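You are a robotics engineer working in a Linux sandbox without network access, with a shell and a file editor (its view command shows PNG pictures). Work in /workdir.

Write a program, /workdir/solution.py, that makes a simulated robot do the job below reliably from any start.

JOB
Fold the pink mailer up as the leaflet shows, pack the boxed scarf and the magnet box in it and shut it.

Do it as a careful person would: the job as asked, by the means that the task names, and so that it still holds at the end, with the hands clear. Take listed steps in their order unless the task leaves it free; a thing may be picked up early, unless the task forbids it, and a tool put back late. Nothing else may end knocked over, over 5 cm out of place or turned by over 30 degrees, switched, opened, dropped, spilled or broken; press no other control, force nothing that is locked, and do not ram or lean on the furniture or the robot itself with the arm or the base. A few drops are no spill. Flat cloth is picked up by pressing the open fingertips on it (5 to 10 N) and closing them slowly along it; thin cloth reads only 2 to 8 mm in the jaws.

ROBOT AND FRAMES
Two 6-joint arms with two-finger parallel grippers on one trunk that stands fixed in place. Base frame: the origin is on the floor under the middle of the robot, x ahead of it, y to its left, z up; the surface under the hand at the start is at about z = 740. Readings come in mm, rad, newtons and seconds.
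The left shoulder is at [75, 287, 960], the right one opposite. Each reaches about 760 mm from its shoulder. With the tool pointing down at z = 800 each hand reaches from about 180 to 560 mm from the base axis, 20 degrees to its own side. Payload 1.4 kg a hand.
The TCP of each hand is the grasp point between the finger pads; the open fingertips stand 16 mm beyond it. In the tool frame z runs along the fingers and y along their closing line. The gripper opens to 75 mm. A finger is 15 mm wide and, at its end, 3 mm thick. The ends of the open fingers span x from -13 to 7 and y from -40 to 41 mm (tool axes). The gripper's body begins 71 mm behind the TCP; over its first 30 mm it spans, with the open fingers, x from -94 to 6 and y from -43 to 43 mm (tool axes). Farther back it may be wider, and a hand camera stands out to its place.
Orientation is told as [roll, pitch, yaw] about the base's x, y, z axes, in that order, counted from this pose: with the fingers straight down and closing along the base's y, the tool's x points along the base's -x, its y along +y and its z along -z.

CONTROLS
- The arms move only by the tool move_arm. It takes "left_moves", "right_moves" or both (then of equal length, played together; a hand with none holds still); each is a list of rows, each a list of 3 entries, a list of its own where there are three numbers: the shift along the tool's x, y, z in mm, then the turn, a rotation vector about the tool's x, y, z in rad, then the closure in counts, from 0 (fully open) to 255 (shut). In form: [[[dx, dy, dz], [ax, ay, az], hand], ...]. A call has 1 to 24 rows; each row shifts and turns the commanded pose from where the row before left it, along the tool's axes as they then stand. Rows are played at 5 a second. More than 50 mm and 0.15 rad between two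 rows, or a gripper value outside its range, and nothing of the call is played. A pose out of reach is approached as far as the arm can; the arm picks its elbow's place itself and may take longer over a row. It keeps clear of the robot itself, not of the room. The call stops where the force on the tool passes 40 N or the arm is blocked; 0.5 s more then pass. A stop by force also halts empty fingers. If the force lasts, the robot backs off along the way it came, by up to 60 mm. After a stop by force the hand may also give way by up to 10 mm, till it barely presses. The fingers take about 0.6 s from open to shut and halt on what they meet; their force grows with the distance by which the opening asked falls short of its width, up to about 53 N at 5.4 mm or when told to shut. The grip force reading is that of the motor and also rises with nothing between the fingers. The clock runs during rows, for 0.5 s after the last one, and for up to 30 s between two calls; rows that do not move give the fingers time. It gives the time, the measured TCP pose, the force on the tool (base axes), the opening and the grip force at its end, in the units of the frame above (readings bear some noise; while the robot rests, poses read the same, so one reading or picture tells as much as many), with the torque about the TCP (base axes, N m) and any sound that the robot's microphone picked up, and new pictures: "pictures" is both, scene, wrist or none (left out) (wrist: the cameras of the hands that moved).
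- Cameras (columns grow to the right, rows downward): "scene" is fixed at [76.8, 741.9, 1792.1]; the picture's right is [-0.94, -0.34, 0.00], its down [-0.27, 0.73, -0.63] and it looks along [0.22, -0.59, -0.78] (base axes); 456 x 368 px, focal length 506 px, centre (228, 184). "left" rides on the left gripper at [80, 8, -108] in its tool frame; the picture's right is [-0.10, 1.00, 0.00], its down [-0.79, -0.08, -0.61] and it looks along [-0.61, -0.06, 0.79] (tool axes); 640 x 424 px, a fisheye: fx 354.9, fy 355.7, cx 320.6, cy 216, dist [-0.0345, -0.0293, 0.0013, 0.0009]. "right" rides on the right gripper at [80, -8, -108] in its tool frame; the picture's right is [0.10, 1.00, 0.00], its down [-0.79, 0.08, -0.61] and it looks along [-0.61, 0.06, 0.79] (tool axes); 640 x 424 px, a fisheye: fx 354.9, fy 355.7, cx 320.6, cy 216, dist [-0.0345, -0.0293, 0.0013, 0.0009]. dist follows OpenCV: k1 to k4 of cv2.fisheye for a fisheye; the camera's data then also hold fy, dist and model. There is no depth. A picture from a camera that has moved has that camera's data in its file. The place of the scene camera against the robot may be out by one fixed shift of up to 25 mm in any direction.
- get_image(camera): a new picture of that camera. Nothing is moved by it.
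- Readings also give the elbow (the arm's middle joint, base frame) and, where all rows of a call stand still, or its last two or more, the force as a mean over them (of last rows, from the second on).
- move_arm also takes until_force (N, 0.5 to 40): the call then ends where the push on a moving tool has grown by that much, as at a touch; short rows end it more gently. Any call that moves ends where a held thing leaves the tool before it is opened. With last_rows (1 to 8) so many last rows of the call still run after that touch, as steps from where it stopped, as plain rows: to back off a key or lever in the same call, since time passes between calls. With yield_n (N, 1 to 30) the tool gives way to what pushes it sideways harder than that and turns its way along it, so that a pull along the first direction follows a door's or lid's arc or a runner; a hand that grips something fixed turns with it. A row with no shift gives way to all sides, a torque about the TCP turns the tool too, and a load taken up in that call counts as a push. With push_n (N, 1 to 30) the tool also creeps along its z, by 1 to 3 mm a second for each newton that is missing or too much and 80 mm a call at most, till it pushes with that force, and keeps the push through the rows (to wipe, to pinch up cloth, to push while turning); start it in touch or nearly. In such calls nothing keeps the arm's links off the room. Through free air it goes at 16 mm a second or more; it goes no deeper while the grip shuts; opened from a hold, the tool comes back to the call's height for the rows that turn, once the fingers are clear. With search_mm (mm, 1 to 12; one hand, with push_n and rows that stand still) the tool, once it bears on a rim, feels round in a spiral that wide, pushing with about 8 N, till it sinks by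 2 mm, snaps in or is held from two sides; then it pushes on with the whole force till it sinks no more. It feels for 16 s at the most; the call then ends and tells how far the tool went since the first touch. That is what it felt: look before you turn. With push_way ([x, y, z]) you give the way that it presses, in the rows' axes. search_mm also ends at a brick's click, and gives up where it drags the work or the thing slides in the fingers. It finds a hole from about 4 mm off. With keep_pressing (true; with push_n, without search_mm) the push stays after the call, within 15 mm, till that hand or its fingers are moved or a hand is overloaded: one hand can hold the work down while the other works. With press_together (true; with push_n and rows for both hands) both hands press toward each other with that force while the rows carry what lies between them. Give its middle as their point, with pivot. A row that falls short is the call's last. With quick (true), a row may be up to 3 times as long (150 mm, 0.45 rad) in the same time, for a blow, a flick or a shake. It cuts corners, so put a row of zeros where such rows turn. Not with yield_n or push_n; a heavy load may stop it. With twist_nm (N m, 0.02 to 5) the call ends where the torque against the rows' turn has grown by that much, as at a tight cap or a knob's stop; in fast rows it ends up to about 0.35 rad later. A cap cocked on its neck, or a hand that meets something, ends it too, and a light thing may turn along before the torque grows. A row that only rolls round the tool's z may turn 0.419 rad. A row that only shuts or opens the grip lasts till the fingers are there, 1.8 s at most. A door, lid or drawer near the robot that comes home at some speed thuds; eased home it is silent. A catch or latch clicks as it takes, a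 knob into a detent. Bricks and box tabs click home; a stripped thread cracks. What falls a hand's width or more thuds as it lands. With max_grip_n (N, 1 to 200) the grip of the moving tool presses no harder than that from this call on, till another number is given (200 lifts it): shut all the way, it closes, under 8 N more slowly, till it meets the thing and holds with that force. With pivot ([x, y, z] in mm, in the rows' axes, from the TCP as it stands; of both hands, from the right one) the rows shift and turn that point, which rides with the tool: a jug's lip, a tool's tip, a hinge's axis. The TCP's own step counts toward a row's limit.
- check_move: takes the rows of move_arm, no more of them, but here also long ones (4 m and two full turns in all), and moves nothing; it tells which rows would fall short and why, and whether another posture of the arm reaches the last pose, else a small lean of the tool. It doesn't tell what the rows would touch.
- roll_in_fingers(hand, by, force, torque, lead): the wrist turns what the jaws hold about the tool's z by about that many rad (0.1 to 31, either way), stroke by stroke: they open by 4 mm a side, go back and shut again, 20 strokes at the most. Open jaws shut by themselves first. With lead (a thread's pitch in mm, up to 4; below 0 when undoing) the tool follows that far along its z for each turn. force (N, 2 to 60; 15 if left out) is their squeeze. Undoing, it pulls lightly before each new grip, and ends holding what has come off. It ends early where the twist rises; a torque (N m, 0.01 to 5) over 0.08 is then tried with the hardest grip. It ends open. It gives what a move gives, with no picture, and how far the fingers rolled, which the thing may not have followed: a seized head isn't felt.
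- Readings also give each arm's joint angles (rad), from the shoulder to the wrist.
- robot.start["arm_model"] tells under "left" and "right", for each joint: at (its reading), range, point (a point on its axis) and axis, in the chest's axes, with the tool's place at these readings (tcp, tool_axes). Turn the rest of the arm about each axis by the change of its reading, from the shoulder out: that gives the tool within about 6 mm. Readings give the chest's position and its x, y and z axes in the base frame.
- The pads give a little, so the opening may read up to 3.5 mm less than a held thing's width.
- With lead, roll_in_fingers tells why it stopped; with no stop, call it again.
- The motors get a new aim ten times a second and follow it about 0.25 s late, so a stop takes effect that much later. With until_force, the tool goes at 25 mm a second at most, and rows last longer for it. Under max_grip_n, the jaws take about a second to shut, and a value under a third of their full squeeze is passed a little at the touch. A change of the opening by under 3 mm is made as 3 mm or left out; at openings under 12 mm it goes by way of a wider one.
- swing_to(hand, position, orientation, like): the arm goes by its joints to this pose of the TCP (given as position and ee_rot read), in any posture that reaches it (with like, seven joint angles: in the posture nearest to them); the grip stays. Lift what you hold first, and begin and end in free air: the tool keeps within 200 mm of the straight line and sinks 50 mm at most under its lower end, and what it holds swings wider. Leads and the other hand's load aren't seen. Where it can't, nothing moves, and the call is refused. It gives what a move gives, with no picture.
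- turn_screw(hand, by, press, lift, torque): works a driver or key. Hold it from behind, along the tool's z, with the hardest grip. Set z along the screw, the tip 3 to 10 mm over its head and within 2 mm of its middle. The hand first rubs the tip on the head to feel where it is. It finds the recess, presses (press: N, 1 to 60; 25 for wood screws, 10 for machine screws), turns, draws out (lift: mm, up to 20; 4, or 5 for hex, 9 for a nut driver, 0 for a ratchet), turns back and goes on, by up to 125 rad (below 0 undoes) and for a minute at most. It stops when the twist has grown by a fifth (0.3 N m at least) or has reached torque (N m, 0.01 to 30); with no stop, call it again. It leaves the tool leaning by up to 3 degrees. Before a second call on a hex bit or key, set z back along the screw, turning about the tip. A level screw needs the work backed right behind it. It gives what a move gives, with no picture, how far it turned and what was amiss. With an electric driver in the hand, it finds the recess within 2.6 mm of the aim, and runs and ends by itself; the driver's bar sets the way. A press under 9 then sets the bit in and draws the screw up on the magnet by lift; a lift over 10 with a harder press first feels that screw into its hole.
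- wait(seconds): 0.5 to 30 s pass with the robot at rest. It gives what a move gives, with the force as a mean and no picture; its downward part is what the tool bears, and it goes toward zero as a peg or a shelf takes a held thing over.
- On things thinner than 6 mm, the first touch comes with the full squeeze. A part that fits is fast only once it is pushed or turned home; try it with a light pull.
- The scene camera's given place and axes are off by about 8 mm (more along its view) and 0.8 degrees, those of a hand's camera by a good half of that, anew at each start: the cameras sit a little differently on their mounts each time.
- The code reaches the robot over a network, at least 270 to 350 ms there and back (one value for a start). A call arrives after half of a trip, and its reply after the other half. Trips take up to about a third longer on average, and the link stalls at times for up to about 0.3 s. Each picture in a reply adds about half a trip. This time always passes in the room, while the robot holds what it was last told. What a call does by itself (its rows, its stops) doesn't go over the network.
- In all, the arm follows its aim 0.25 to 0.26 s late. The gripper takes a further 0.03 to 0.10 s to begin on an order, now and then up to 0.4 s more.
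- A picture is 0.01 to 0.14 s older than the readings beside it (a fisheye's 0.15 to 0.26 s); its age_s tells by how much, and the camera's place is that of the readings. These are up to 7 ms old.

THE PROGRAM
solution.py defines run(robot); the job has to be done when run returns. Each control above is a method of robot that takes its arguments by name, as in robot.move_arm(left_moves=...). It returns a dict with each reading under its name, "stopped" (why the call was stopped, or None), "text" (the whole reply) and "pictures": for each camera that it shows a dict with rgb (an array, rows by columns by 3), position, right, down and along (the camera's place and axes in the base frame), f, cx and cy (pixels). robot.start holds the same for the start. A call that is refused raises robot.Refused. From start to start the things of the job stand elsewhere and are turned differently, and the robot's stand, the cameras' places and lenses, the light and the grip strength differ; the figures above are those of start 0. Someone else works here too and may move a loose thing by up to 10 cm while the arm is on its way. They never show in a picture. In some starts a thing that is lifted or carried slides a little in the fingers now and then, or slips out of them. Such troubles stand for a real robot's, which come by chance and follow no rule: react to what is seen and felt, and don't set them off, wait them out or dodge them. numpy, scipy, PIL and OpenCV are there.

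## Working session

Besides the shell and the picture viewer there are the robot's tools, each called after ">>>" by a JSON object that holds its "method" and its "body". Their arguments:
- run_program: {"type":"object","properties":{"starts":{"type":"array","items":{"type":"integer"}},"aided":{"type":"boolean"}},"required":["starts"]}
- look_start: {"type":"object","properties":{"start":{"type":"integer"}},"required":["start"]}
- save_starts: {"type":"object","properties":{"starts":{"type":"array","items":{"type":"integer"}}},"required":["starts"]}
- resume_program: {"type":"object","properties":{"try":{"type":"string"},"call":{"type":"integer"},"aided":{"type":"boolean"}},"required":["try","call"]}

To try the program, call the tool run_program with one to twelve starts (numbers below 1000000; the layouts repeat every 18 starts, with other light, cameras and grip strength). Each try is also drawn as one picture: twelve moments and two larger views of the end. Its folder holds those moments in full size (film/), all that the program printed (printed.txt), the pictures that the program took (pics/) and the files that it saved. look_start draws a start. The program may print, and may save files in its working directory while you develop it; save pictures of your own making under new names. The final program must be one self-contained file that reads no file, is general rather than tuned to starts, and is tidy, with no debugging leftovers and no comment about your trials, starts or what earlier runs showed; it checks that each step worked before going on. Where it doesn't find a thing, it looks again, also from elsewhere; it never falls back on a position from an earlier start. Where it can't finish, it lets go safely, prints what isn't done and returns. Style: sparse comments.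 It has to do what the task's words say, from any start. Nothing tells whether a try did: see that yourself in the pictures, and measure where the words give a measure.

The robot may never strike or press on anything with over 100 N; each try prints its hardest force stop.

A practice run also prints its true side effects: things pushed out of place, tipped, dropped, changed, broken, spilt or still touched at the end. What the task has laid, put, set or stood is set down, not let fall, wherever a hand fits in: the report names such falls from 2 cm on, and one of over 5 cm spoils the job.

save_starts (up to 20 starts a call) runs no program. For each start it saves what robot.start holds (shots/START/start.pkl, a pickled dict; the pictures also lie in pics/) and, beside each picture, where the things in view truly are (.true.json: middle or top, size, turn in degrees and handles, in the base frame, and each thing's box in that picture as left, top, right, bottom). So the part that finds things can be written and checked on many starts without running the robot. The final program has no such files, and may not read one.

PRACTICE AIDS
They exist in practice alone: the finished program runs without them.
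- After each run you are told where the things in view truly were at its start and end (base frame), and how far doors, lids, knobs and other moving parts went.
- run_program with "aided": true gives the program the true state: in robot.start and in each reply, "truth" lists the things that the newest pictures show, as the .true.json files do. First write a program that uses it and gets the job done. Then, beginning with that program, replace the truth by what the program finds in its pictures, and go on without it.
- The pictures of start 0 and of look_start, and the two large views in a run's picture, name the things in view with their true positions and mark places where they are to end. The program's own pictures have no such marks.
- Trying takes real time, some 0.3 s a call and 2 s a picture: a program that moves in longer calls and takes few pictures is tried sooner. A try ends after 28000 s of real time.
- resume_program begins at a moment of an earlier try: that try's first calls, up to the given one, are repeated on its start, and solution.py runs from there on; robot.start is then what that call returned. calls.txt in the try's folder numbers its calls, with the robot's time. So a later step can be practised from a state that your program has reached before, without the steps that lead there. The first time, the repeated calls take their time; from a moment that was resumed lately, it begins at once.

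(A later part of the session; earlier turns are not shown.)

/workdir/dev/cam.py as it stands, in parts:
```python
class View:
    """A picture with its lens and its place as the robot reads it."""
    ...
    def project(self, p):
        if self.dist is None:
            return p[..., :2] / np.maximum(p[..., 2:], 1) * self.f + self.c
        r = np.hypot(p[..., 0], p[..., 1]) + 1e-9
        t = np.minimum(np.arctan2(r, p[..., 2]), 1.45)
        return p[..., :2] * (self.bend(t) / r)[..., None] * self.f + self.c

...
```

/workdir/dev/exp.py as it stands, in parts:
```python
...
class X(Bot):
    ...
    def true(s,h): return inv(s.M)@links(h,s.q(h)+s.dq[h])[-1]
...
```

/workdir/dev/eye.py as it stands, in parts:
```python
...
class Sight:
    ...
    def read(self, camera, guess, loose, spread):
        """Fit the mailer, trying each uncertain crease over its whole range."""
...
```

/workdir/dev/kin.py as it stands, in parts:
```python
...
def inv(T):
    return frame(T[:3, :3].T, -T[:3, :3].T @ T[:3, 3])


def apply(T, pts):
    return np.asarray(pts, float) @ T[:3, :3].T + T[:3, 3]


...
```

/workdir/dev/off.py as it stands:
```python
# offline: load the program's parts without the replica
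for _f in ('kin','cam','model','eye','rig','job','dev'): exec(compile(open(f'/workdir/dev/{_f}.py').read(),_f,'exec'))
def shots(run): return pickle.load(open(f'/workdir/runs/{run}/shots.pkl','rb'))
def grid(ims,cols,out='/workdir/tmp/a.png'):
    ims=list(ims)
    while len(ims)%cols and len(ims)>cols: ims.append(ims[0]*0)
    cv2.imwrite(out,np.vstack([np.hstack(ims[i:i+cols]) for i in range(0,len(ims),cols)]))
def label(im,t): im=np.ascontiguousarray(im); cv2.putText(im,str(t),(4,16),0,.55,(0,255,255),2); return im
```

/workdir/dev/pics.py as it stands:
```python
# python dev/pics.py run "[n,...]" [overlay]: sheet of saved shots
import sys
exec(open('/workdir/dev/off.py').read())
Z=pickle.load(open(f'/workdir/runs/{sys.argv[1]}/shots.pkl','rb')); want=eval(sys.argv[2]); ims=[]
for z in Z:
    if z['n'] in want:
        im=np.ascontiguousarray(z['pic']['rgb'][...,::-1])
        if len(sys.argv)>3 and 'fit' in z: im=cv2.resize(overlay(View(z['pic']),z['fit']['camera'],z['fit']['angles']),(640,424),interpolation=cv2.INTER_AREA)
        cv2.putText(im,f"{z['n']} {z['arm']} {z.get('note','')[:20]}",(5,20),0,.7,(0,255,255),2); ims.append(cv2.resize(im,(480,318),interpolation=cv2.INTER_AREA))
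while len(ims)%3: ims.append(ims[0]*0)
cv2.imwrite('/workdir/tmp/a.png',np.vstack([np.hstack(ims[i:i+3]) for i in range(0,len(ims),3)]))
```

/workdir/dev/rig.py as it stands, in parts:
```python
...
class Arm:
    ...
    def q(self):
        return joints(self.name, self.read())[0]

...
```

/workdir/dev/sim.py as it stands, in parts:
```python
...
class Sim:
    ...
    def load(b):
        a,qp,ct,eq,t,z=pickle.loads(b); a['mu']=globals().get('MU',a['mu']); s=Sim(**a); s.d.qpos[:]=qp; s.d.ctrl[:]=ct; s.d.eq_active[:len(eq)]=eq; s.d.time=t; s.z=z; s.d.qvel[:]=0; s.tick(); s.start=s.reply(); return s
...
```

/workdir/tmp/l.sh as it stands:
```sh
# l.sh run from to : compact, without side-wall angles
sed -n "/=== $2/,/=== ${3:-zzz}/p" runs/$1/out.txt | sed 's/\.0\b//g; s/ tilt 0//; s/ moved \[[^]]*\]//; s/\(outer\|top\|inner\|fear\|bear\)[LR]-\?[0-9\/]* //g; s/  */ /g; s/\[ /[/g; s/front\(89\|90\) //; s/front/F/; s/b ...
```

```bash
cd /workdir && sed -n '/^def spot/,/^def silhouette/p' dev/eye.py; grep -n "^def \|^class " dev/eye.py; W=200 sh tmp/l.sh 039_start7 s_seat s_centre | head -30; W=200 sh tmp/l.sh 039_start2 s_seat s_centre | head -40
```

```text
def spot(view, camera, hidden, size, around, reach):
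    """The place of a box's top face within reach of a point at its height, and how well its four edges show."""
    layers = np.dstack([cv2.GaussianBlur(view.rgb.astype('float32'), (0, 0), .8), 1 - hidden]).astype('float32')
    to_camera, pitch = inv(camera), 2.0

    def sample(P):
        at = view.project(apply(to_camera, P)).astype('float32')
        return cv2.remap(layers, at[..., 0], at[..., 1], cv2.INTER_LINEAR)

    def step(inside, outside):
        rise = ((inside - outside)[..., :3] / (inside[..., :3] + 30)).max(-1)
        known = np.minimum(inside[..., 3], outside[..., 3]) > .9
        return np.float32(known * (np.clip(rise / .08, 0, 1) - is_pink(inside[..., :3]) - .5))

    half = [round(s / 2 / pitch) for s in size[:2]]
    n = int(reach / pitch) + half[0]
    grid, best = np.mgrid[-n:n + 1, -n:n + 1, :1][..., 0].transpose(1, 2, 0) * pitch, (-9,)
    for yaw in range(0, 180, 6):
        P = grid @ rz(yaw).T + around
        plan, sides = sample(P), []
        for axis in (0, 1):
            window = (2 * half[1] - 2, 1) if axis == 0 else (1, 2 * half[0] - 2)
            for s in (1, -1):
                edge = step(np.roll(plan, 2 * s, axis), np.roll(plan, -2 * s, axis))
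                sides.append(np.roll(cv2.blur(edge, window), -s * half[axis], axis))
        score = cv2.blur(np.mean(sides, 0) + np.min(sides, 0), (3, 3)) - 9 * (np.linalg.norm(grid, axis=-1) > reach)
        k = np.unravel_index(score.argmax(), score.shape)
        best = max(best, (score[k], yaw, *P[k]))
    t = np.linspace(-.9, .9, 14)
    rim = np.array([np.r_[a * size[0] / 2, b * size[1] / 2, 0, normal] for s in (1, -1) for u in t
                    for a, b, normal in ((s, u, (s, 0, 0)), (u, s, (0, s, 0)))])

    def place(x):
        return frame(rz(x[0]), x[1:])

    def profile(x, steps):
        return sample(apply(place(x), rim[:, None, :3] + rim[:, None, 3:] * steps[:, None]))

    def misfit(x, found, weight):
        d = (found - camera[:3, 3]) @ place(x)[:3, :3]
        eye = apply(inv(place(x)), camera[:3, 3])
        off = ((eye - d * eye[2] / d[:, 2:] - rim[:, :3]) * rim[:, 3:]).sum(1)
        return np.r_[off * weight, (x[3] - around[2]) / 4]

    x = vec(*best[1:])
    for width in (7, 4, 3):
        steps = np.arange(-width - 1, width + 1.1, .5)
        g = profile(x, steps)
        rise = ((g[:, :-4] - g[:, 4:])[..., :3] / (g[:, :-4, :3] + 30)).max(-1)
        rise *= np.minimum(g[:, :-4, 3], g[:, 4:, 3]) > .9
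        found = apply(place(x), rim[:, :3] + rim[:, 3:] * steps[2:-2][rise.argmax(1), None])
        x = least_squares(misfit, x, loss='cauchy', f_scale=width / 4, args=(found, rise.max(1) > .03)).x
    sides = step(*profile(x, vec(-2.5, 2.5)).transpose(1, 0, 2)).reshape(2, -1, 2).mean(1)
    return place(x), sides.mean() + sides.min()


def silhouette(angles):
8:def rim_samples(pitch=4.5):
27:def half_planes():
37:def lineage(name):
46:def crossings(eye, points, F):
57:def strip(img, at, normal, steps):
62:class Sight:
164:def nominal_lens(s):
171:def finger_outline(opening):
182:def find_lens(s, shots):
213:def gripper_mask(view, lens, opening):
225:def is_pink(rgb):
230:def spot(view, camera, hidden, size, around, reach):
286:def silhouette(angles):
294:class Shade:
312:def seek(shades, angles, reach, turns):
333:def perceive(view, hidden, camera, guess, loose, spread):
=== s_seat call 320 t 655 B89 wL-14 lid-17
 q 1.00 322 l find boxed scarf [426.1 229.4 755.5] 116 true [431. 229. 749.] 116 in box [-0.9 376.3 9. ]
 q 1.00 324 l find boxed scarf [425.2 227.6 754.3] 116 true [431. 229. 749.] 116 in box [-0.9 376.3 9. ]
 q 1.00 327 l find boxed scarf [425.3 225.1 755.6] 116 true [431. 229. 749.] 116 in box [-0.9 376.3 9. ]
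 331 l gripped tip [2.6 371.9 1.5] o 52.4 g 30.2 F [4.8,0,3.8] B89 wL-14 lid-17 M [445,-147] 2
 335 l look 46/110 NOTFOUND WRONG tip [6.6 -1.9 86.6] B89 wL-14 lid-17 M [452,-172] 4 e[441. -147.] 3
 340 l down tip [7.1 -4.1 39. ] o 52.6 g 31.2 F [-7.5,9.7,4.4] B89 wL-14 lid-17 M [448,-169] 6
 344 l look 113/142 WRONG tip [8.2 29.1 64.4] B89 wL-14 lid-17 M [447,-168] 6 e[437. -174.] 6
 345 l inside boxed scarf tip [8.2 29.1 64.4] o 60.6 g 0.1 F [1.1,-0.9,-3.2] B89 wL-14 lid-17 M [447,-168] 6
 inside 0.14285714285714285 [80.1 78.8 85.5]
 q 0.00 350 l find boxed scarf true [456. -149. 752.] 95 in box [10.9 18. 12. ]
 q 0.01 353 r find boxed scarf true [456. -149. 752.] 95 in box [10.9 18. 12. ]
 q 0.00 356 l find boxed scarf true [456. -149. 752.] 95 in box [10.9 18. 12. ]
 q -0.04 359 r find boxed scarf true [456. -149. 752.] 95 in box [10.9 18. 12. ]
 q -0.04 362 l find boxed scarf true [456. -149. 752.] 95 in box [10.9 18. 12. ]
 q -0.49 365 r find boxed scarf true [456. -149. 752.] 95 in box [10.9 18. 12. ]
=== PACK FAILED the boxed scarf is nowhere to be seen
=== s_pack call 369 t 743 B89 wL-14 lid-17
 372 r look 207/220 WRONG tip [-20.6 86.8 87.9] B89 wL-14 lid-17 M [447,-168] 6 e[446. -170.] 7
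 377 r wall held tip [-10. 85.4 47.3] o 8.7 g 53.2 F [1.9,0.2,4.6] B89 wL-14 lid-17 M [447,-168] 6
 ! 380 right hand out of reach,approached as far as the arm can: row 5 (row 5: the arm would meet the other arm; short by 12 mm and 0 rad)
 ! 381 right hand out of reach,approached as far as the arm can: row 1 (row 1: the arm would meet the other arm; short by 22 mm and 0.07 rad)
 ! 382 right hand out of reach,approached as far as the arm can: row 1 (row 1: the arm would meet the other arm; short by 19 mm and 0.052 rad)
 387 r look 238/302 WRONG tip [-19.1 179.9 117.4] B89 wL-14 lid-17 M [420,-10] 0 e[416. -13.] 1
 388 r gap 3.5 9.5 RESYNC
 390 l look 198/228 WRONG tip [4.5 191. 124.4] B89 wL-14 lid-17 M [420,-10] 0 e[415. -16.] 0
=== s_centre call 392 t 778 B89 wL-14 lid-17
=== s_seat call 316 t 636 B89 lid-19
 q 1.00 318 l find boxed scarf [427.1 341.6 759.9] 81 true [441. 331. 749.] 79 in box [22.5 373.7 9. ]
 q 1.00 321 l find boxed scarf [427.5 343.2 757.3] 81 true [441. 331. 749.] 79 in box [22.5 373.7 9. ]
 q 1.00 323 l find boxed scarf [428.6 339.9 756.9] 81 true [441. 331. 749.] 79 in box [22.5 373.7 9. ]
 328 l gripped tip [21.8 376.8 2.6] o 52.6 g 27.4 F [-5,0.5,1.6] B89 lid-19 M [425,-43] 1
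 332 l look 46/68 tip [6.1 -0.9 77. ] B89 lid-19 M [425,-43] 1 e[421. -38.] 2
 337 l down tip [2.5 0.9 6.3] o 52.6 g 27.5 F [-0.6,-0.7,2.2] B89 lid-19 M [425,-43] 1
 341 l look 58/68 tip [5.2 -0.4 74.5] B89 lid-19 M [425,-43] 1 e[419. -39.] 2
 342 l inside boxed scarf tip [5.2 -0.4 74.5] o 60.5 g 0.1 F [0.8,0.5,-3.6] B89 lid-19 M [425,-43] 1
 inside 0.9841269841269841 [80.5 86.7 106.8]
 q 0.54 347 r find magnet box [394.8 -87.4 803.8] 93 true [411. -353. 748.] 70 in box [-19.4 -309.7 8. ]
 q 0.25 350 r find magnet box true [411. -353. 748.] 70 in box [-19.4 -309.7 8. ]
 q 0.50 353 r find magnet box [394.7 -88.3 804.3] 93 true [411. -353. 748.] 70 in box [-19.4 -309.7 8. ]
 q 0.20 356 r find magnet box true [411. -353. 748.] 70 in box [-19.4 -309.7 8. ]
 q 0.52 359 r find magnet box [394.6 -88.1 804.4] 93 true [411. -353. 748.] 70 in box [-19.4 -309.7 8. ]
 q 0.17 361 r find magnet box true [411. -353. 748.] 70 in box [-19.4 -309.7 8. ]
 q 0.91 364 r find magnet box [412.9 -349. 754.9] 71 true [411. -353. 748.] 70 in box [-19.4 -309.7 8. ]
 q 1.00 367 r find magnet box [414. -348.3 753.6] 71 true [411. -353. 748.] 70 in box [-19.4 -309.7 8. ]
 q 0.21 369 r find magnet box true [411. -353. 748.] 70 in box [-19.4 -309.7 8. ]
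 q 0.62 372 r find magnet box [395.9 -88.3 803.5] 92 true [411. -353. 748.] 70 in box [-19.4 -309.7 8. ]
 q 0.20 375 r find magnet box true [411. -353. 748.] 70 in box [-19.4 -309.7 8. ]
=== PACK FAILED the magnet box could not be packed
=== s_pack call 379 t 759 B89 lid-19
 382 r look 208/222 WRONG tip [-22.9 85.5 83.3] B89 lid-19 M [425,-43] 1 e[422. -38.] 2
 387 r wall held tip [-13.1 84.4 45.7] o 8.8 g 59.7 F [1.4,0.6,2] B89 lid-19 M [425,-43] 1
 395 r look 200/246 WRONG tip [-1.3 188.8 122.8] B89 lid-18 M [414,-4] -1 e[409. 1.] -0
 398 l look 194/254 WRONG tip [3.5 189. 127.7] B89 lid-18 M [414,-4] -1 e[409. 2.] -0
=== s_centre call 400 t 790 B89 lid-18
```

```bash
cd /workdir && python dev/pics.py 039_start7 "[327,331,335,340,344]" && cp tmp/a.png tmp/b.png && python dev/pics.py 039_start2 "[332,347,350,364,367,369]" && python -c "
import cv2,numpy as np
cv2.imwrite('tmp/a.png',np.vstack([cv2.imread('tmp/b.png'),cv2.imread('tmp/a.png')]))"; grep -h "inside [01]" runs/039*/out.txt | awk '{printf "%.2f %s %s %s; ",$2,$3,$4,$5}'; grep -h " down tip" runs/039*/out.txt | grep " o [45][0-9]\.[0-9] g [23]" | cut -c1-75
```

```text
0.71 [78.5 80.3 92.7]; 0.06 [187.4 154.4 124.9]; 0.90 [54.9 59.3 70.9]; 0.97 [123.4 110.2 97.7]; 0.98 [65.6 71.3 87.5]; 1.00 [148.5 132.7 116.8]; 1.00 [62.1 70.7 88.6]; 1.00 [125.8 118. 109.7]; 0.98 [ 80.5 86.7; 1.00 [64.3 68.7 89.4]; 1.00 [148.3 136.3 129.4]; 0.14 [80.1 78.8 85.5]; 0.90 [75.2 82.2 94.7]; 0.92 [150.7 130.7 110.1];  351 l down tip [0.3 2.1 7.8] o 52.4 g 29.7 F [-8.6, 9.4, 5.0] fearR90 fear
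 393 r down tip [ 0.8 -2.2 23.1] o 44.7 g 25.0 F [2.1, -0.1, 6.3] fearR90 f
 363 l down tip [-1.3  2.3  7.1] o 52.6 g 25.9 F [-5.6, 3.7, 7.4] fearR90 f
 393 r down tip [-0.2 -1.3 24.6] o 44.8 g 26.9 F [0.8, 1.4, 4.5] fearR90 fr
 389 l down tip [-1.   4.3 12.8] o 52.6 g 26.7 F [0.1, 0.6, 6.4] innerR92 f
 417 r down tip [ 0.7 -0.2 22.8] o 44.6 g 29.8 F [-0.5, -0.1, 7.4] innerR92
 371 l down tip [0.6 2.8 6. ] o 52.6 g 26.4 F [-6.3, 4.2, 6.2] innerL90 fea
 400 r down tip [-0.7  0.9 24.2] o 44.6 g 27.0 F [1.1, 1.6, 4.5] innerL90 f
 337 l down tip [2.5 0.9 6.3] o 52.6 g 27.5 F [-0.6, -0.7, 2.2] fearR90 fea
 397 l down tip [2.5 1.7 6.1] o 52.6 g 26.0 F [0.4, 1.3, 4.4] fearR90 front
 426 r down tip [-0.3  1.2 22.8] o 44.8 g 27.2 F [-0.6, -0.9, 2.3] fearR90 
 340 l down tip [ 7.1 -4.1 39. ] o 52.6 g 31.2 F [-7.5, 9.7, 4.4] fearL90 i
 354 l down tip [-1.4 -0.5  8.3] o 52.4 g 26.1 F [-0.5, 1.2, 6.7] fearL90 f
 383 r down tip [ 2.9  2.2 29.8] o 44.5 g 26.1 F [0.5, 1.7, 7.8] fearL90 fe
```

View /workdir/tmp/a.png

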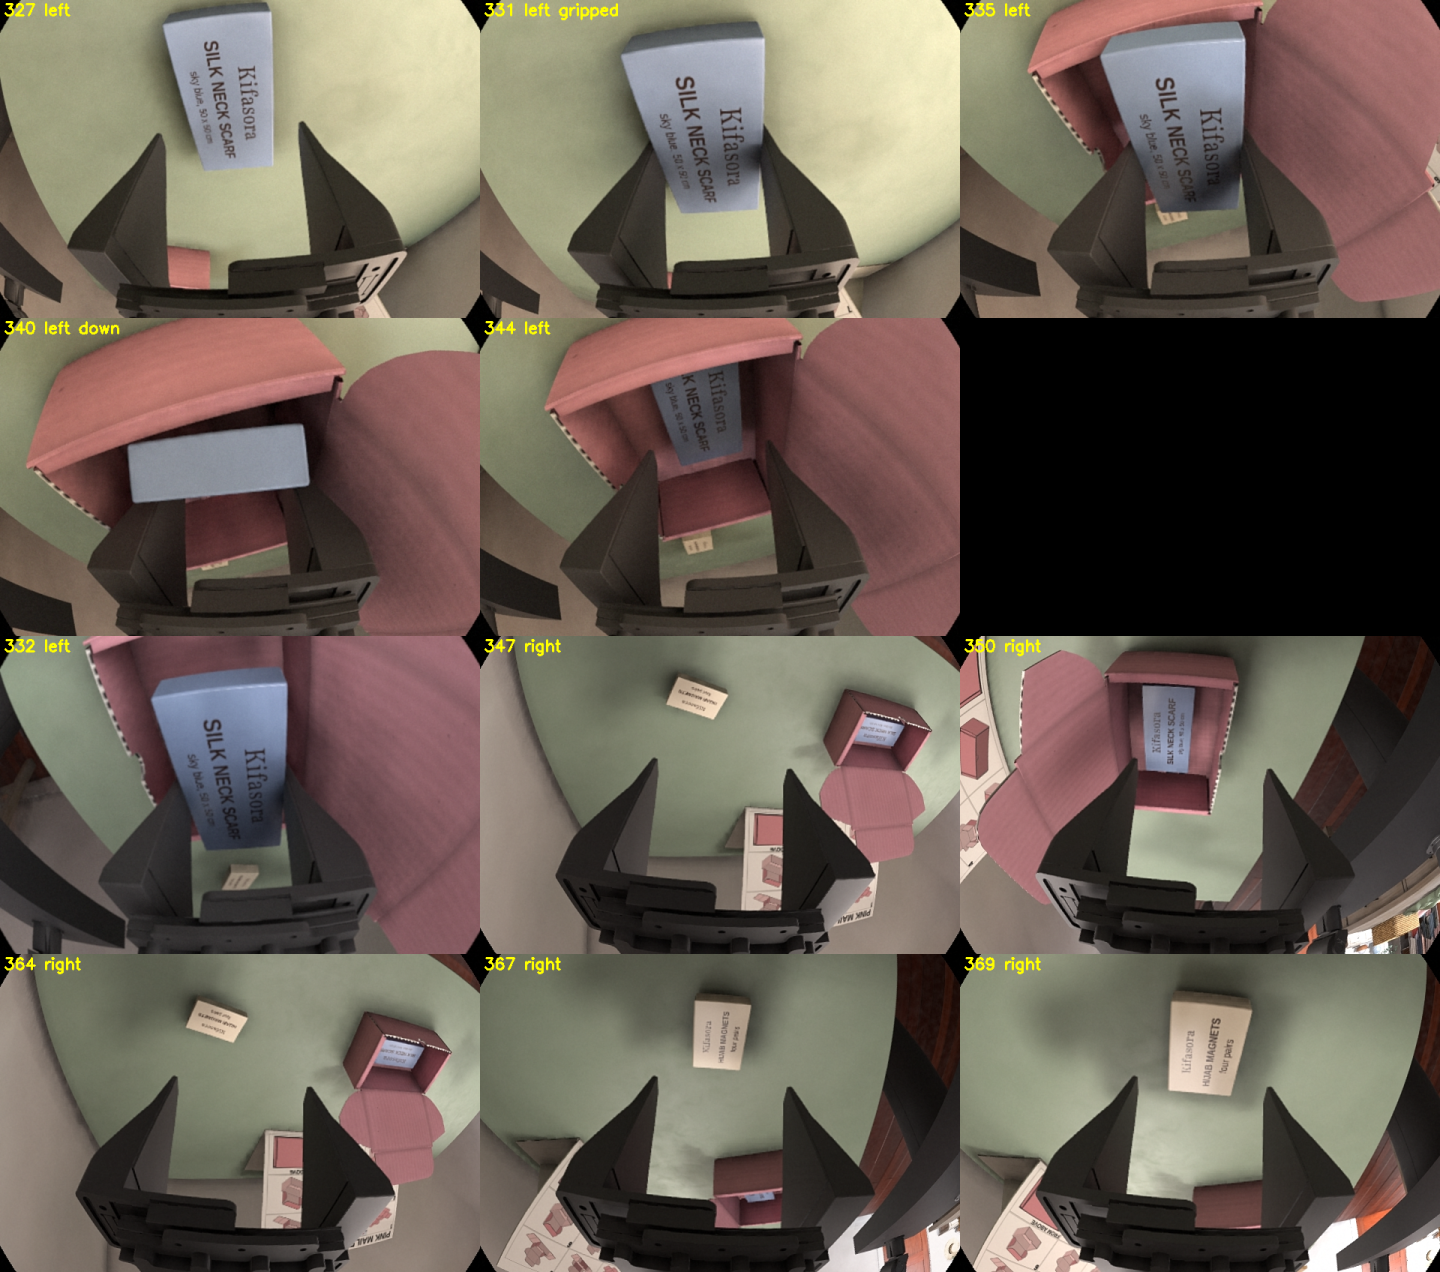

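```bash
cd /workdir && sed -n 225,229p dev/eye.py; grep -n is_pink dev/*.py | cut -c1-170; cat > tmp/col.py <<'E'
exec(open('/workdir/dev/off.py').read())
hue=lambda c: math.degrees(math.atan2(3**.5*(c[1]-c[2]),2*c[0]-c[1]-c[2]))
R=[]
for f in sorted(glob.glob('/workdir/shots/*/start.pkl')):
    s=pickle.load(open(f,'rb')); d=os.path.dirname(f)
    for tj in glob.glob(d+'/pics/*.true.json'):
        cam=tj.split('_')[-1].split('.')[0]
        if cam=='scene': continue
        rgb=s['pictures'][cam]['rgb'].astype(float); import json; T=json.load(open(tj)); T=T if isinstance(T,list) else T['things']
        for t in T:
            if t['name'] in('pink mailer','magnet box','boxed scarf'):
                b=[v for k,v in t.items() if 'box' in k or 'pixels' in k][0]; l,tp,r,bt=b; cx,cy=(l+r)//2,(tp+bt)//2; w=max(2,min(r-l,bt-tp)//5)
                p=rgb[max(0,int(cy-w)):int(cy+w),max(0,int(cx-w)):int(cx+w)].reshape(-1,3)
                if len(p):
                    c=np.median(p,0)
                    if c[0]>70: R.append((t['name'],c))
for r in sorted(glob.glob('/workdir/runs/03[6-9]_*')):
    if not os.path.exists(r+'/shots.pkl'): continue
    for z in shots(r.split('/')[-1]):
        v=View(z['pic'])
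        if z.get('item') and z['q']>.85 and z['U'] is not None:
            at=v.project(apply(inv(z['base'])@z['U'],np.mgrid[-25:26:5,-15:16:5,:1].reshape(3,-1).T)).astype(int); R.append((z['item'],np.median(v.rgb[at[:,1].clip(0,423),at[:,0].clip(0,639)],0)))
        if z.get('by',[''])[-1] in('calibrate','push_blank') and z['found']:
            at=v.project(apply(inv(z['fit']['camera']),np.mgrid[-40:41:10,-70:71:10,2:3].reshape(3,-1).T)).astype(int); c=np.median(v.rgb[at[:,1].clip(0,423),at[:,0].clip(0,639)],0)
            if c[0]>70: R.append(('pink mailer',c))
for n in ('pink mailer','magnet box','boxed scarf'):
    C=np.array([c for k,c in R if k==n]); q=lambda v:' '.join(f'{x:.2f}' for x in np.percentile(v,[0,3,25,50,75,97,100]))
    print(n,len(C),'\n G/R',q(C[:,1]/C[:,0]),'\n B/G',q(C[:,2]/C[:,1]),'\n hue',q([hue(c) for c in C]),'\n RB/GG',q(C[:,0]*C[:,2]/C[:,1]**2))
E
python tmp/col.py
```

```text
def is_pink(rgb):
    r, g, b = np.moveaxis(np.asarray(rgb, 'float32'), -1, 0)
    return (r - g > np.minimum(.12 * g + 3, 11 + (255 - r) / 2)) & (r > 70) & (b > .86 * g) & (r > b)


dev/eye.py:225:def is_pink(rgb):
dev/eye.py:242:        return np.float32(known * (np.clip(rise / .08, 0, 1) - is_pink(inside[..., :3]) - .5))
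dev/eye.py:299:        pink, dark = is_pink(view.rgb), view.rgb.max(-1) < 75Traceback (most recent call last):
  File "/workdir/tmp/col.py", line 23, in <module>
    if z.get('by',[''])[-1] in('calibrate','push_blank') and z['found']:
                                                             ~^^^^^^^^^
KeyError: 'found'
```

```bash
cd /workdir && sed -i "s/and z\['found'\]:/and z.get('found'):/" tmp/col.py && python tmp/col.py; sed -n 286,342p dev/eye.py
```

```text
pink mailer 171 
 G/R 0.66 0.68 0.72 0.74 0.77 0.89 1.00 
 B/G 0.97 0.97 1.00 1.03 1.05 1.11 1.13 
 hue -55.69 -21.76 -6.91 -4.31 -0.74 3.99 10.57 
 RB/GG 1.00 1.10 1.35 1.40 1.44 1.52 1.57
magnet box 60 
 G/R 0.83 0.85 0.91 0.94 0.96 1.01 1.06 
 B/G 0.80 0.82 0.86 0.89 0.90 0.96 0.97 
 hue 26.33 27.98 33.96 38.59 43.65 72.50 128.21 
 RB/GG 0.81 0.88 0.92 0.95 0.96 0.99 1.01
boxed scarf 52 
 G/R 0.95 0.95 1.00 1.02 1.09 1.14 1.19 
 B/G 0.98 0.99 1.00 1.05 1.13 1.24 1.29 
 hue -171.05 -163.34 -143.12 -136.13 -32.83 33.10 150.00 
 RB/GG 0.95 0.98 1.00 1.03 1.06 1.12 1.14
def silhouette(angles):
    """Points round each panel of the mailer at these crease angles."""
    F = fold(angles)
    loops = [np.array(PANELS[n][3])[:, :2] for n in NAMES]
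    loops = [np.c_[np.stack([a, (a + np.roll(a, -1, 0)) / 2], 1).reshape(-1, 2), np.full(2 * len(a), CARD / 2)] for a in loops]
    return np.vstack([apply(F[n], a) for n, a in zip(NAMES, loops)]), np.cumsum([len(a) for a in loops])[:-1]


class Shade:
    """Compares the mailer's silhouette with the pink in a picture, taken from this place in the mailer's frame."""

    def __init__(self, view, camera, hidden=0):
        self.view, self.camera, self.shrink = view, camera, 2 if view.dist is None else 4
        pink, dark = is_pink(view.rgb), view.rgb.max(-1) < 75
        vote = np.float32((1 - hidden) * np.where(pink, 1, np.where(dark, 0, -1)))
        self.vote = cv2.resize(vote, None, fx=1 / self.shrink, fy=1 / self.shrink, interpolation=cv2.INTER_AREA)
        self.total = float(self.vote.clip(0).sum()) + 200

    def share(self, move, shape):
        at = (self.view.project(apply(inv(self.camera) @ move, shape[0])) + .5) / self.shrink - .5
        mask = np.zeros(self.vote.shape, 'uint8')
        for loop in np.split((at.clip(-999, 999) * 8).astype('int32'), shape[1]):
            cv2.fillPoly(mask, [loop], 1, shift=3)
        return float(self.vote[mask > 0].sum()) / self.total


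def seek(shades, angles, reach, turns):
    """The move of the mailer on the table that suits these pictures best, and the share of their pink it explains."""
    shape = silhouette(angles)

    def move(x):
        return frame(rz(x[2]), [x[0], x[1], 0])

    def score(x):
        return np.mean([shade.share(move(x), shape) for shade in shades])

    def climb(x):
        for size in (12, 12, 12, 6, 6, 6, 3, 3, 3, 1.5, 1.5):
            x = max(x + size * np.r_[np.zeros((1, 3)), np.diag([1, 1, .4]), -np.diag([1, 1, .4])], key=score)
        return x

    shifts = np.linspace(-reach, reach, 1 + 2 * round(reach / 30))
    coarse = sorted((vec(x, y, turn) for x in shifts for y in shifts for turn in turns), key=score)
    x = max(map(climb, coarse[-4:]), key=score)
    return move(x), score(x)


def perceive(view, hidden, camera, guess, loose, spread):
    """The best reading of a picture: from the expected place or, if that suits badly, from the silhouette's."""
    sight = Sight(view)
    fit = sight.read(camera, guess, loose, spread)
    if loose > 10 or fit['hits'].sum() < .7 * fit['shown'].sum():
        move, _ = seek([Shade(view, camera, hidden)], dict(zip(CREASES, guess)), 60, (-24, -12, 0, 12, 24))
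        other = sight.read(inv(move) @ camera, guess, 8, spread)
        if other['score'] > fit['score'] + 4 + np.linalg.norm(move[:2, 3]) / loose:
            return other
    return fit
```

```bash
cd /workdir && cat > tmp/nf.py <<'E'
import sys
exec(open('/workdir/dev/off.py').read())
import collections
D=collections.defaultdict(list)
for r in sorted(sum([glob.glob('/workdir/runs/'+g) for g in sys.argv[1:]],[])):
    for z in shots(r.split('/')[-1]):
        if 'found' in z: D[z['by'][-1]].append((z['fit']['hits'].sum()/z['fit']['shown'].sum(),z['found'],r.split('/')[-1].replace('_start','/'),z['n']))
for k,v in D.items():
    v.sort(); print(f'{k:12} n{len(v):3} med {np.median([t[0] for t in v]):.2f} notfound {sum(not t[1] for t in v)} |',' '.join(f'{t[0]:.2f}@{t[2]}:{t[3]}' for t in v[:3]))
E
python tmp/nf.py '039_*' '04[12]_*' | grep -v "wings\|shut_lid"; for r in runs/03[5-9]*; do python - $r <<'E'
import sys,pickle,os
r=sys.argv[1]
if os.path.exists(r+'/shots.pkl'):
    Z=pickle.load(open(r+'/shots.pkl','rb')); last={}
    for z in Z:
        for k in ('magnet box','boxed scarf','pink mailer'):
            t=z['things'].get(k)
            if t:
                c=t['centre']
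                if k in last and abs(c[0]-last[k][0])+abs(c[1]-last[k][1])>35 and abs(c[2]-last[k][2])<1.5 and k!='pink mailer': print(r,z['n'],k,last[k],c,z.get('by',z.get('note',z.get('item'))))
                last[k]=c
E
done
```

```text
calibrate    n 20 med 0.89 notfound 0 | 0.63@039/7:8 0.83@039/13:7 0.87@039/16:7
hold         n 39 med 0.85 notfound 0 | 0.57@039/12:28 0.57@039/10:72 0.70@039/16:73
pry          n 84 med 0.83 notfound 0 | 0.70@039/12:103 0.71@039/13:82 0.72@039/3:93
scoop_ear    n 20 med 0.85 notfound 0 | 0.65@039/12:107 0.75@039/7:75 0.76@039/16:91
let_go       n 30 med 0.83 notfound 1 | 0.40@039/2:107 0.68@039/12:119 0.69@039/0:109
pinch_ear    n 10 med 0.86 notfound 0 | 0.85@039/1:109 0.85@039/0:99 0.85@039/13:113
inspect      n199 med 0.85 notfound 9 | 0.16@039/2:499 0.22@039/2:497 0.25@039/2:501
sweep_ear    n 48 med 0.86 notfound 0 | 0.72@039/16:179 0.75@039/12:151 0.79@039/0:125
raise_side   n 32 med 0.86 notfound 0 | 0.78@039/1:302 0.79@039/0:293 0.80@039/3:339
over_ridge   n 26 med 0.91 notfound 0 | 0.79@039/2:438 0.81@039/1:463 0.81@039/0:245
take_wall    n 20 med 0.92 notfound 0 | 0.78@039/9:395 0.84@039/7:250 0.84@042/1:448
place        n 28 med 0.81 notfound 3 | 0.28@039/9:378 0.42@039/7:335 0.43@039/9:349
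fold_tuck    n 20 med 0.67 notfound 1 | 0.43@039/13:477 0.52@039/2:447 0.54@039/1:480
tuck_in      n 21 med 0.79 notfound 4 | 0.13@039/3:514 0.33@039/1:503 0.41@039/13:508
push_blank   n 32 med 0.82 notfound 0 | 0.54@039/3:85 0.61@039/12:75 0.62@039/12:85
start_wing   n  8 med 0.71 notfound 0 | 0.67@041/1:421 0.67@042/1:421 0.67@041/1:430
crease_wing  n  8 med 0.76 notfound 0 | 0.72@042/1:432 0.73@041/1:432 0.74@041/1:481
runs/039_start0 466 magnet box [420.0, -90.0, 769.0] [406.0, -4.0, 769.0] ['s_centre', 'centre', 'inspect']
runs/039_start0 466 boxed scarf [419.0, -87.0, 752.0] [406.0, -1.0, 752.0] ['s_centre', 'centre', 'inspect']
runs/039_start0 497 magnet box [408.0, -4.0, 769.0] [375.0, 2.0, 769.0] creased 100
runs/039_start0 497 boxed scarf [408.0, -1.0, 752.0] [375.0, 5.0, 752.0] creased 100
runs/039_start0 558 magnet box [436.0, 51.0, 769.0] [479.0, -6.0, 769.0] ['body', 's_shut', 'shut_lid']
runs/039_start0 558 boxed scarf [432.0, 53.0, 752.0] [475.0, -4.0, 752.0] ['body', 's_shut', 'shut_lid']
runs/039_start0 561 magnet box [479.0, -6.0, 769.0] [529.0, -51.0, 769.0] pressed
runs/039_start0 561 boxed scarf [475.0, -4.0, 752.0] [525.0, -49.0, 752.0] pressed
runs/039_start1 420 magnet box [437.0, 23.0, 769.0] [415.0, 0.0, 769.0] ['s_centre', 'centre', 'inspect']
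runs/039_start1 420 boxed scarf [437.0, 26.0, 752.0] [414.0, 3.0, 752.0] ['s_centre', 'centre', 'inspect']
runs/039_start1 451 magnet box [418.0, 0.0, 769.0] [385.0, -7.0, 769.0] creased 100
runs/039_start1 451 boxed scarf [416.0, 2.0, 752.0] [382.0, -4.0, 752.0] creased 100
runs/039_start10 444 magnet box [405.0, -150.0, 769.0] [393.0, -7.0, 769.0] ['s_centre', 'centre', 'inspect']
runs/039_start10 444 boxed scarf [413.0, -146.0, 752.0] [401.0, -3.0, 752.0] ['s_centre', 'centre', 'inspect']
runs/039_start10 475 boxed scarf [399.0, -3.0, 752.0] [366.0, 0.0, 752.0] creased 100
runs/039_start13 425 magnet box [438.0, 24.0, 769.0] [422.0, -7.0, 769.0] ['s_centre', 'centre', 'inspect']
runs/039_start13 425 boxed scarf [440.0, 29.0, 752.0] [425.0, -1.0, 752.0] ['s_centre', 'centre', 'inspect']
runs/039_start13 456 boxed scarf [423.0, -5.0, 752.0] [391.0, -9.0, 752.0] creased 100
runs/039_start13 517 magnet box [399.0, -10.0, 769.0] [412.0, -34.0, 769.0] ['body', 's_shut', 'shut_lid']
runs/039_start13 517 boxed scarf [402.0, -4.0, 752.0] [416.0, -29.0, 752.0] ['body', 's_shut', 'shut_lid']
runs/039_start13 520 magnet box [412.0, -34.0, 769.0] [430.0, -60.0, 769.0] pressed
runs/039_start13 520 boxed scarf [416.0, -29.0, 752.0] [433.0, -56.0, 752.0] pressed
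runs/039_start2 395 boxed scarf [429.0, -41.0, 752.0] [419.0, -3.0, 752.0] ['s_centre', 'centre', 'inspect']
runs/039_start3 381 boxed scarf [455.0, 356.0, 749.0] [523.0, 297.0, 749.0] boxed scarf
runs/039_start3 482 magnet box [406.0, -1.0, 769.0] [369.0, 5.0, 769.0] creased 100
runs/039_start3 482 boxed scarf [407.0, 0.0, 752.0] [370.0, 6.0, 752.0] creased 100
runs/039_start3 535 magnet box [381.0, 8.0, 769.0] [344.0, 15.0, 769.0] ['body', 's_in', 'tuck_in']
runs/039_start3 535 boxed scarf [381.0, 10.0, 752.0] [343.0, 17.0, 752.0] ['body', 's_in', 'tuck_in']
runs/039_start7 387 boxed scarf [456.0, -149.0, 752.0] [430.0, 8.0, 752.0] ['s_centre', 'centre', 'inspect']
runs/039_start7 418 boxed scarf [444.0, 1.0, 752.0] [411.0, 10.0, 752.0] creased 100
runs/039_start7 480 boxed scarf [422.0, 13.0, 752.0] [442.0, -30.0, 752.0] ['body', 's_shut', 'shut_lid']
runs/039_start7 483 boxed scarf [442.0, -30.0, 752.0] [467.0, -68.0, 752.0] pressed
runs/039_start9 409 magnet box [404.0, 82.0, 769.0] [406.0, 3.0, 769.0] ['s_centre', 'centre', 'inspect']
runs/039_start9 409 boxed scarf [422.0, 97.0, 752.0] [422.0, 21.0, 752.0] ['s_centre', 'centre', 'inspect']
runs/039_start9 440 magnet box [406.0, 2.0, 769.0] [370.0, 15.0, 769.0] creased 100
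runs/039_start9 440 boxed scarf [423.0, 19.0, 752.0] [385.0, 32.0, 753.0] creased 100
runs/039_start9 502 magnet box [380.0, 12.0, 769.0] [372.0, -63.0, 769.0] ['body', 's_shut', 'shut_lid']
runs/039_start9 502 boxed scarf [396.0, 28.0, 752.0] [390.0, -50.0, 752.0] ['body', 's_shut', 'shut_lid']
```

```bash
cd /workdir && sed -n 1,224p dev/eye.py
```

```text
NAMES = list(PANELS)
SLOTS = [vec((17.6 * a, 79.3 * b, 1), (38.9 * a, 79.3 * b, 1), (38.9 * a, 83.5 * b, 1), (17.6 * a, 83.5 * b, 1))
         for a in (1, -1) for b in (1, -1)]


def rim_samples(pitch=4.5):
    """Rows of panel, x, y, outward normal, and the panel across a crease (-1 at a cut edge, -2 at a slot)."""
    rows = []
    loops = [(name, vec(*PANELS[name][3]), 1) for name in NAMES] + [('floor', slot, -1) for slot in SLOTS]
    for name, loop, sense in loops:
        ends = np.roll(loop, -1, 0)
        turn = sense * np.sign((loop[:, 0] * ends[:, 1] - loop[:, 1] * ends[:, 0]).sum())
        near = [n for n in NAMES if name == PANELS[n][0] or n == PANELS[name][0]]
        for a, b in zip(loop, ends):
            d = b[:2] - a[:2]
            out, count = unit([d[1], -d[0]]) * turn, max(1, round(np.linalg.norm(d) / pitch))
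            for k in range(count):
                p = a[:2] + d * (k + .5) / count
                across = [NAMES.index(n) for n in near if not a[2] and
                          cv2.pointPolygonTest(np.float32(PANELS[n][3])[:, :2].copy(), tuple(p + out), False) > 0]
                rows.append([NAMES.index(name), *p, *out, across[0] if across else -1 if sense > 0 else -2])
    return np.array(rows)


def half_planes():
    out = np.tile(vec(0, 0, -1), (len(NAMES), 12, 1))
    for k, name in enumerate(NAMES):
        hull = cv2.convexHull(np.float32(PANELS[name][3])[:, :2].copy())[:, 0].astype(float)
        for i, (a, b) in enumerate(zip(hull, np.roll(hull, -1, 0))):
            n = unit([b[1] - a[1], a[0] - b[0]])
            out[k, i] = *n, -n @ a
    return out


def lineage(name):
    return [] if name == 'floor' else [name] + lineage(PANELS[name][0])


RIM, BOUNDS = rim_samples(), half_planes()
OWNER, ACROSS = RIM[:, 0].astype(int), RIM[:, 5].astype(int)
MOVES = np.array([[c in lineage(n) for c in CREASES] for n in NAMES])


def crossings(eye, points, F):
    """For each panel, how far beyond each point (mm) the sight line meets it; nan where it misses."""
    e = np.einsum('kji,kj->ki', F[:, :3, :3], eye - F[:, :3, 3]) - [0, 0, CARD / 2]
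    far = np.linalg.norm(points - eye, axis=1)
    d = ((points - eye) / far[:, None]) @ F[:, :3, :3]
    t = -e[:, None, 2] / (d[..., 2] + 1e-9)
    at = e[:, None, :2] + d[..., :2] * t[..., None]
    inside = (at @ BOUNDS[:, :, :2].transpose(0, 2, 1) + BOUNDS[:, None, :, 2]).max(-1) < 0
    return np.where(inside & (t > 0), t - far, np.nan)


def strip(img, at, normal, steps):
    P = (at[:, None] + normal[:, None] * steps[:, None]).astype('float32')
    return cv2.remap(img, P[..., 0], P[..., 1], cv2.INTER_LINEAR)


class Sight:
    """Fits the camera's place and the crease angles to the mailer's edges in one picture."""

    def __init__(self, view):
        self.view = view
        rgb = cv2.GaussianBlur(view.rgb.astype('float32'), (0, 0), .7)
        dark = (rgb.max(-1) < 80) & (rgb[..., 0] - rgb[..., 1] < 16)
        dark = cv2.morphologyEx(dark.astype('uint8'), cv2.MORPH_OPEN, np.ones((7, 7)))
        dark = cv2.dilate(dark, np.ones((7, 7)))
        dark[:3], dark[-3:], dark[:, :3], dark[:, -3:] = 1, 1, 1, 1
        gain = np.maximum(1, 320 / (rgb[..., 0] + rgb[..., 1] + 30))
        self.layers = np.dstack([(rgb[..., 0] - rgb[..., 1]) * gain, rgb[..., 1], 1 - dark]).astype('float32')

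    def outline(self, camera, angles):
        """The rim samples that should show as edges, their places and what lies behind them."""
        F = np.array(list(fold(dict(zip(CREASES, angles))).values()))
        eye, R = camera[:3, 3], F[OWNER, :3, :3]
        height = np.einsum('ki,ki->k', F[:, :3, 2], eye - F[:, :3, 3]) - CARD / 2
        local = np.c_[RIM[:, 1:3], CARD * (height[OWNER] > 0)]
        P = np.einsum('nij,nj->ni', R, local) + F[OWNER, :3, 3]
        out = np.einsum('nij,nj->ni', R[:, :, :2], RIM[:, 3:5])
        along = np.cross(out, R[:, :, 2])
        ray = P - eye
        far = np.linalg.norm(ray, axis=1)
        side = np.cross(along, ray)
        side *= (np.sign((side * out).sum(1)) / np.linalg.norm(side, axis=1))[:, None]
        keep = (ACROSS < 0) | (height[OWNER] * height[ACROSS] < 0)
        keep &= (abs(height[OWNER]) > .1 * far) & (ray @ camera[:3, 2] > .3 * far)
        i = np.flatnonzero(keep)
        inner = crossings(eye, P[i] - .8 * out[i], F)
        inner[OWNER[i], np.arange(len(i))] = np.nan
        i = i[~(inner < 1).any(0)]
        beyond = crossings(eye, P[i] + 2.5 * side[i], F)
        clear = ~(beyond < -3).any(0)
        bare = np.isnan(beyond).all(0) | (ACROSS[i] == -2)
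        faced = (ACROSS[i] == -1) & ((ray[i] * out[i]).sum(1) < -.35 * far[i])
        i, bare, faced = i[clear], bare[clear], faced[clear]
        return i, local[i], along[i], side[i], bare | faced

    def place(self, camera, angles, i, local):
        F = np.array(list(fold(dict(zip(CREASES, angles))).values()))
        P = np.einsum('nij,nj->ni', F[OWNER[i], :3, :3], local) + F[OWNER[i], :3, 3]
        return F, P, self.view.project(apply(inv(camera), P))

    def match(self, camera, angles, reach):
        i, local, along, side, pink = self.outline(camera, angles)
        _, P, at = self.place(camera, angles, i, local)
        t, s = (self.view.project(apply(inv(camera), P + d)) - at for d in (along, side))
        n = np.c_[-t[:, 1], t[:, 0]] / (np.linalg.norm(t, axis=1)[:, None] + 1e-9)
        n *= np.sign((n * s).sum(1))[:, None]
        steps = np.arange(-reach - 1, reach + 1.01, .5)
        g = strip(self.layers, at, n, steps)
        drop = g[:, :-4] - g[:, 4:]
        edge = np.where(pink[:, None], drop[..., 0] / 14, np.hypot(drop[..., 0], drop[..., 1]) / 9)
        edge *= (g[:, 2:-2, 2] > .9) & (g[:, :-4, 0] > 12)
        k = np.clip((np.sqrt(np.maximum(edge, 0)) * (1 - .4 * (steps[2:-2] / reach) ** 2)).argmax(1), 1, edge.shape[1] - 2)
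        lo, mid, hi = (edge[np.arange(len(i)), k + d] for d in (-1, 0, 1))
        off = steps[2:-2][k] + .5 * np.clip((hi - lo) / (2 * (2 * mid - hi - lo) + 1e-6), -.5, .5)
        shown = g[:, len(steps) // 2, 2] > .9
        return i, local, n, at + n * off[:, None], off, (mid > 1) * np.where(pink, 1, .5), shown * np.where(pink, 1, .5)

    def fit(self, camera, angles, loose, spread, reaches, guess=None):
        """loose: how far the camera may be out (mm); spread: how far each angle may be from its guess (degrees)."""
        first, guess = camera, angles if guess is None else guess
        sigma = np.r_[[loose * .004] * 3, [loose] * 3, spread]
        for reach in reaches:
            i, local, n, found, _, weight, _ = self.match(camera, angles, reach)
            for _ in range(3):
                F, P, at = self.place(camera, angles, i, local)
                r = ((at - found) * n).sum(1)
                grad = np.stack([((self.view.project(apply(inv(camera), P + d)) - at) * n).sum(1)
                                 for d in np.eye(3) * .1], 1) * 10
                axes = np.array([F[k + 1, :3, :3] @ [*PANELS[c][2], 0] for k, c in enumerate(CREASES)])
                hinges = np.array([apply(F[k + 1], [*PANELS[c][1], CARD / 2]) for k, c in enumerate(CREASES)])
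                bend = np.cross(P, grad) @ axes.T - grad @ np.cross(axes, hinges).T
                J = np.c_[-np.cross(P - camera[:3, 3], grad), -grad, np.radians(bend) * MOVES[OWNER[i]]]
                w = weight / (1 + (r / (reach / 5)) ** 2) / (reach / 2) ** 2
                error = np.r_[rv(camera[:3, :3] @ first[:3, :3].T), camera[:3, 3] - first[:3, 3], angles - guess]
                H = J.T @ (J * w[:, None]) + np.diag(sigma ** -2)
                x = np.linalg.solve(H, -J.T @ (r * w) - error / sigma ** 2)
                camera, angles = frame(rm(x[:3]) @ camera[:3, :3], camera[:3, 3] + x[3:6]), angles + x[6:]
        i, _, _, _, off, weight, shown = self.match(camera, angles, 3)
        hits = weight * (abs(off) < 1.3)
        return dict(camera=camera, angles=angles, doubt=np.sqrt(np.diag(np.linalg.inv(H)))[6:],
                    hits=np.bincount(OWNER[i], hits, len(NAMES)), shown=np.bincount(OWNER[i], shown, len(NAMES)))

    def score(self, camera, angles, near=2.5):
        *_, off, weight, shown = self.match(camera, angles, 5)
        return 1.6 * weight @ (1 - (off / near) ** 2 / 2).clip(0) - .6 * shown.sum()

    def read(self, camera, guess, loose, spread):
        """Fit the mailer, trying each uncertain crease over its whole range."""
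        fit = self.fit(camera, guess, loose, spread.clip(0, 8), (30, 20, 12, 8, 5))
        camera, angles = fit['camera'], fit['angles']
        for k in np.flatnonzero(spread > 5):
            trials = np.tile(angles, (1 + round(spread[k] * 1.6), 1))
            trials[1:, k] = guess[k] + spread[k] * np.linspace(-2.4, 2.4, len(trials) - 1)
            angles = max(trials, key=lambda a: self.score(camera, a) - ((a[k] - guess[k]) / spread[k]) ** 2)
        fit = self.fit(camera, angles, loose, spread, (8, 5, 3, 3), guess)
        return {**fit, 'score': self.score(fit['camera'], fit['angles'], 1.5)}


def nominal_lens(s):
    along = unit([-.6088, -.0596 * s, .7911])
    right = unit([-.0975 * s, .9952, 0])
    right = unit(right - along * (right @ along))
    return frame(np.c_[right, np.cross(along, right), along], [80, 7.8 * s + 1, -107.5])


def finger_outline(opening):
    corners = vec((9.1, 21.6, -58), (9.1, 21.4, -52), (9.1, 6, -15.2), (9.1, 1.44, 10.75), (9.1, -.9, 10.75),
                  (-2.9, -.9, 10.75), (-32.8, .15, -25))
    rows = []
    for s in (1, -1):
        V = (corners + [0, opening / 2, 0]) * [1, s, 1]
        for a, b, n in zip(V, V[1:], (3, 14, 10, 1, 4, 14) if opening > 30 else (3, 14, 10, 1)):
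            rows += [np.r_[a + (b - a) * (k + 1) / (n + 1), unit(b - a) * s] for k in range(n)]
    return np.array(rows)


def find_lens(s, shots):
    """The camera's place on the gripper, from the fingers' outline in (picture, opening) pairs."""
    base = nominal_lens(s)

    def lens(x):
        return frame(rm(x[:3] * .002) @ base[:3, :3], base[:3, 3] + x[3:])

    def shown(view, rows, x):
        at = view.project(apply(inv(lens(x)), rows[:, :3]))
        t = view.project(apply(inv(lens(x)), rows[:, :3] + rows[:, 3:])) - at
        n = np.c_[-t[:, 1], t[:, 0]] / np.linalg.norm(t, axis=1)[:, None]
        return at + n * .55, n

    def misfit(x, matches):
        return np.concatenate([((shown(view, rows, x)[0] - found) * n).sum(1) * good
                               for view, rows, found, n, good in matches] + [x * .25])

    x = np.zeros(6)
    for reach in (26, 14, 8, 5, 3):
        matches, steps = [], np.arange(-reach, reach + .01, .25)
        for view, opening in shots:
            rows = finger_outline(opening)
            at, n = shown(view, rows, x)
            g = strip(cv2.GaussianBlur(view.rgb.astype('float32'), (0, 0), .7), at, n, steps)
            rise = g[:, 6:] - g[:, :-6]
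            edge = np.linalg.norm(rise, axis=-1) * (rise.sum(-1) > 0)
            matches.append((view, rows, at + n * steps[3:-3][edge.argmax(1)][:, None], n, edge.max(1) > 20))
        x = least_squares(misfit, x, loss='soft_l1', f_scale=reach / 8, args=(matches,)).x
    return lens(x)


def gripper_mask(view, lens, opening):
    """1 where the hand's own fingers and body fill its camera's picture."""
    finger = vec((9.5, -1, 13), (9.5, 2, 13), (-4, -1, 13), (-4, 2, 13), (9.5, -1, -20), (9.5, 7, -20), (-38, -1, -20),
                 (-38, 7, -20), (9.5, -1, -58), (9.5, 22, -52), (-97, -1, -50), (-97, 22, -50))
    body = vec(*[(x, y, z) for x in (-95, 8) for y in (-47, 47) for z in (-62, -85)])
    mask = np.zeros(view.rgb.shape[:2], 'uint8')
    for V in [body] + [(half + [0, opening / 2, 0]) * [1, s, 1] for s in (1, -1) for half in (finger[:8], finger[4:])]:
        at = view.project(apply(inv(lens), (V[:, None] + V).reshape(-1, 3) / 2))
        cv2.fillConvexPoly(mask, cv2.convexHull(at.round().astype('int32')), 1)
    return cv2.dilate(mask, np.ones((5, 5)))
```

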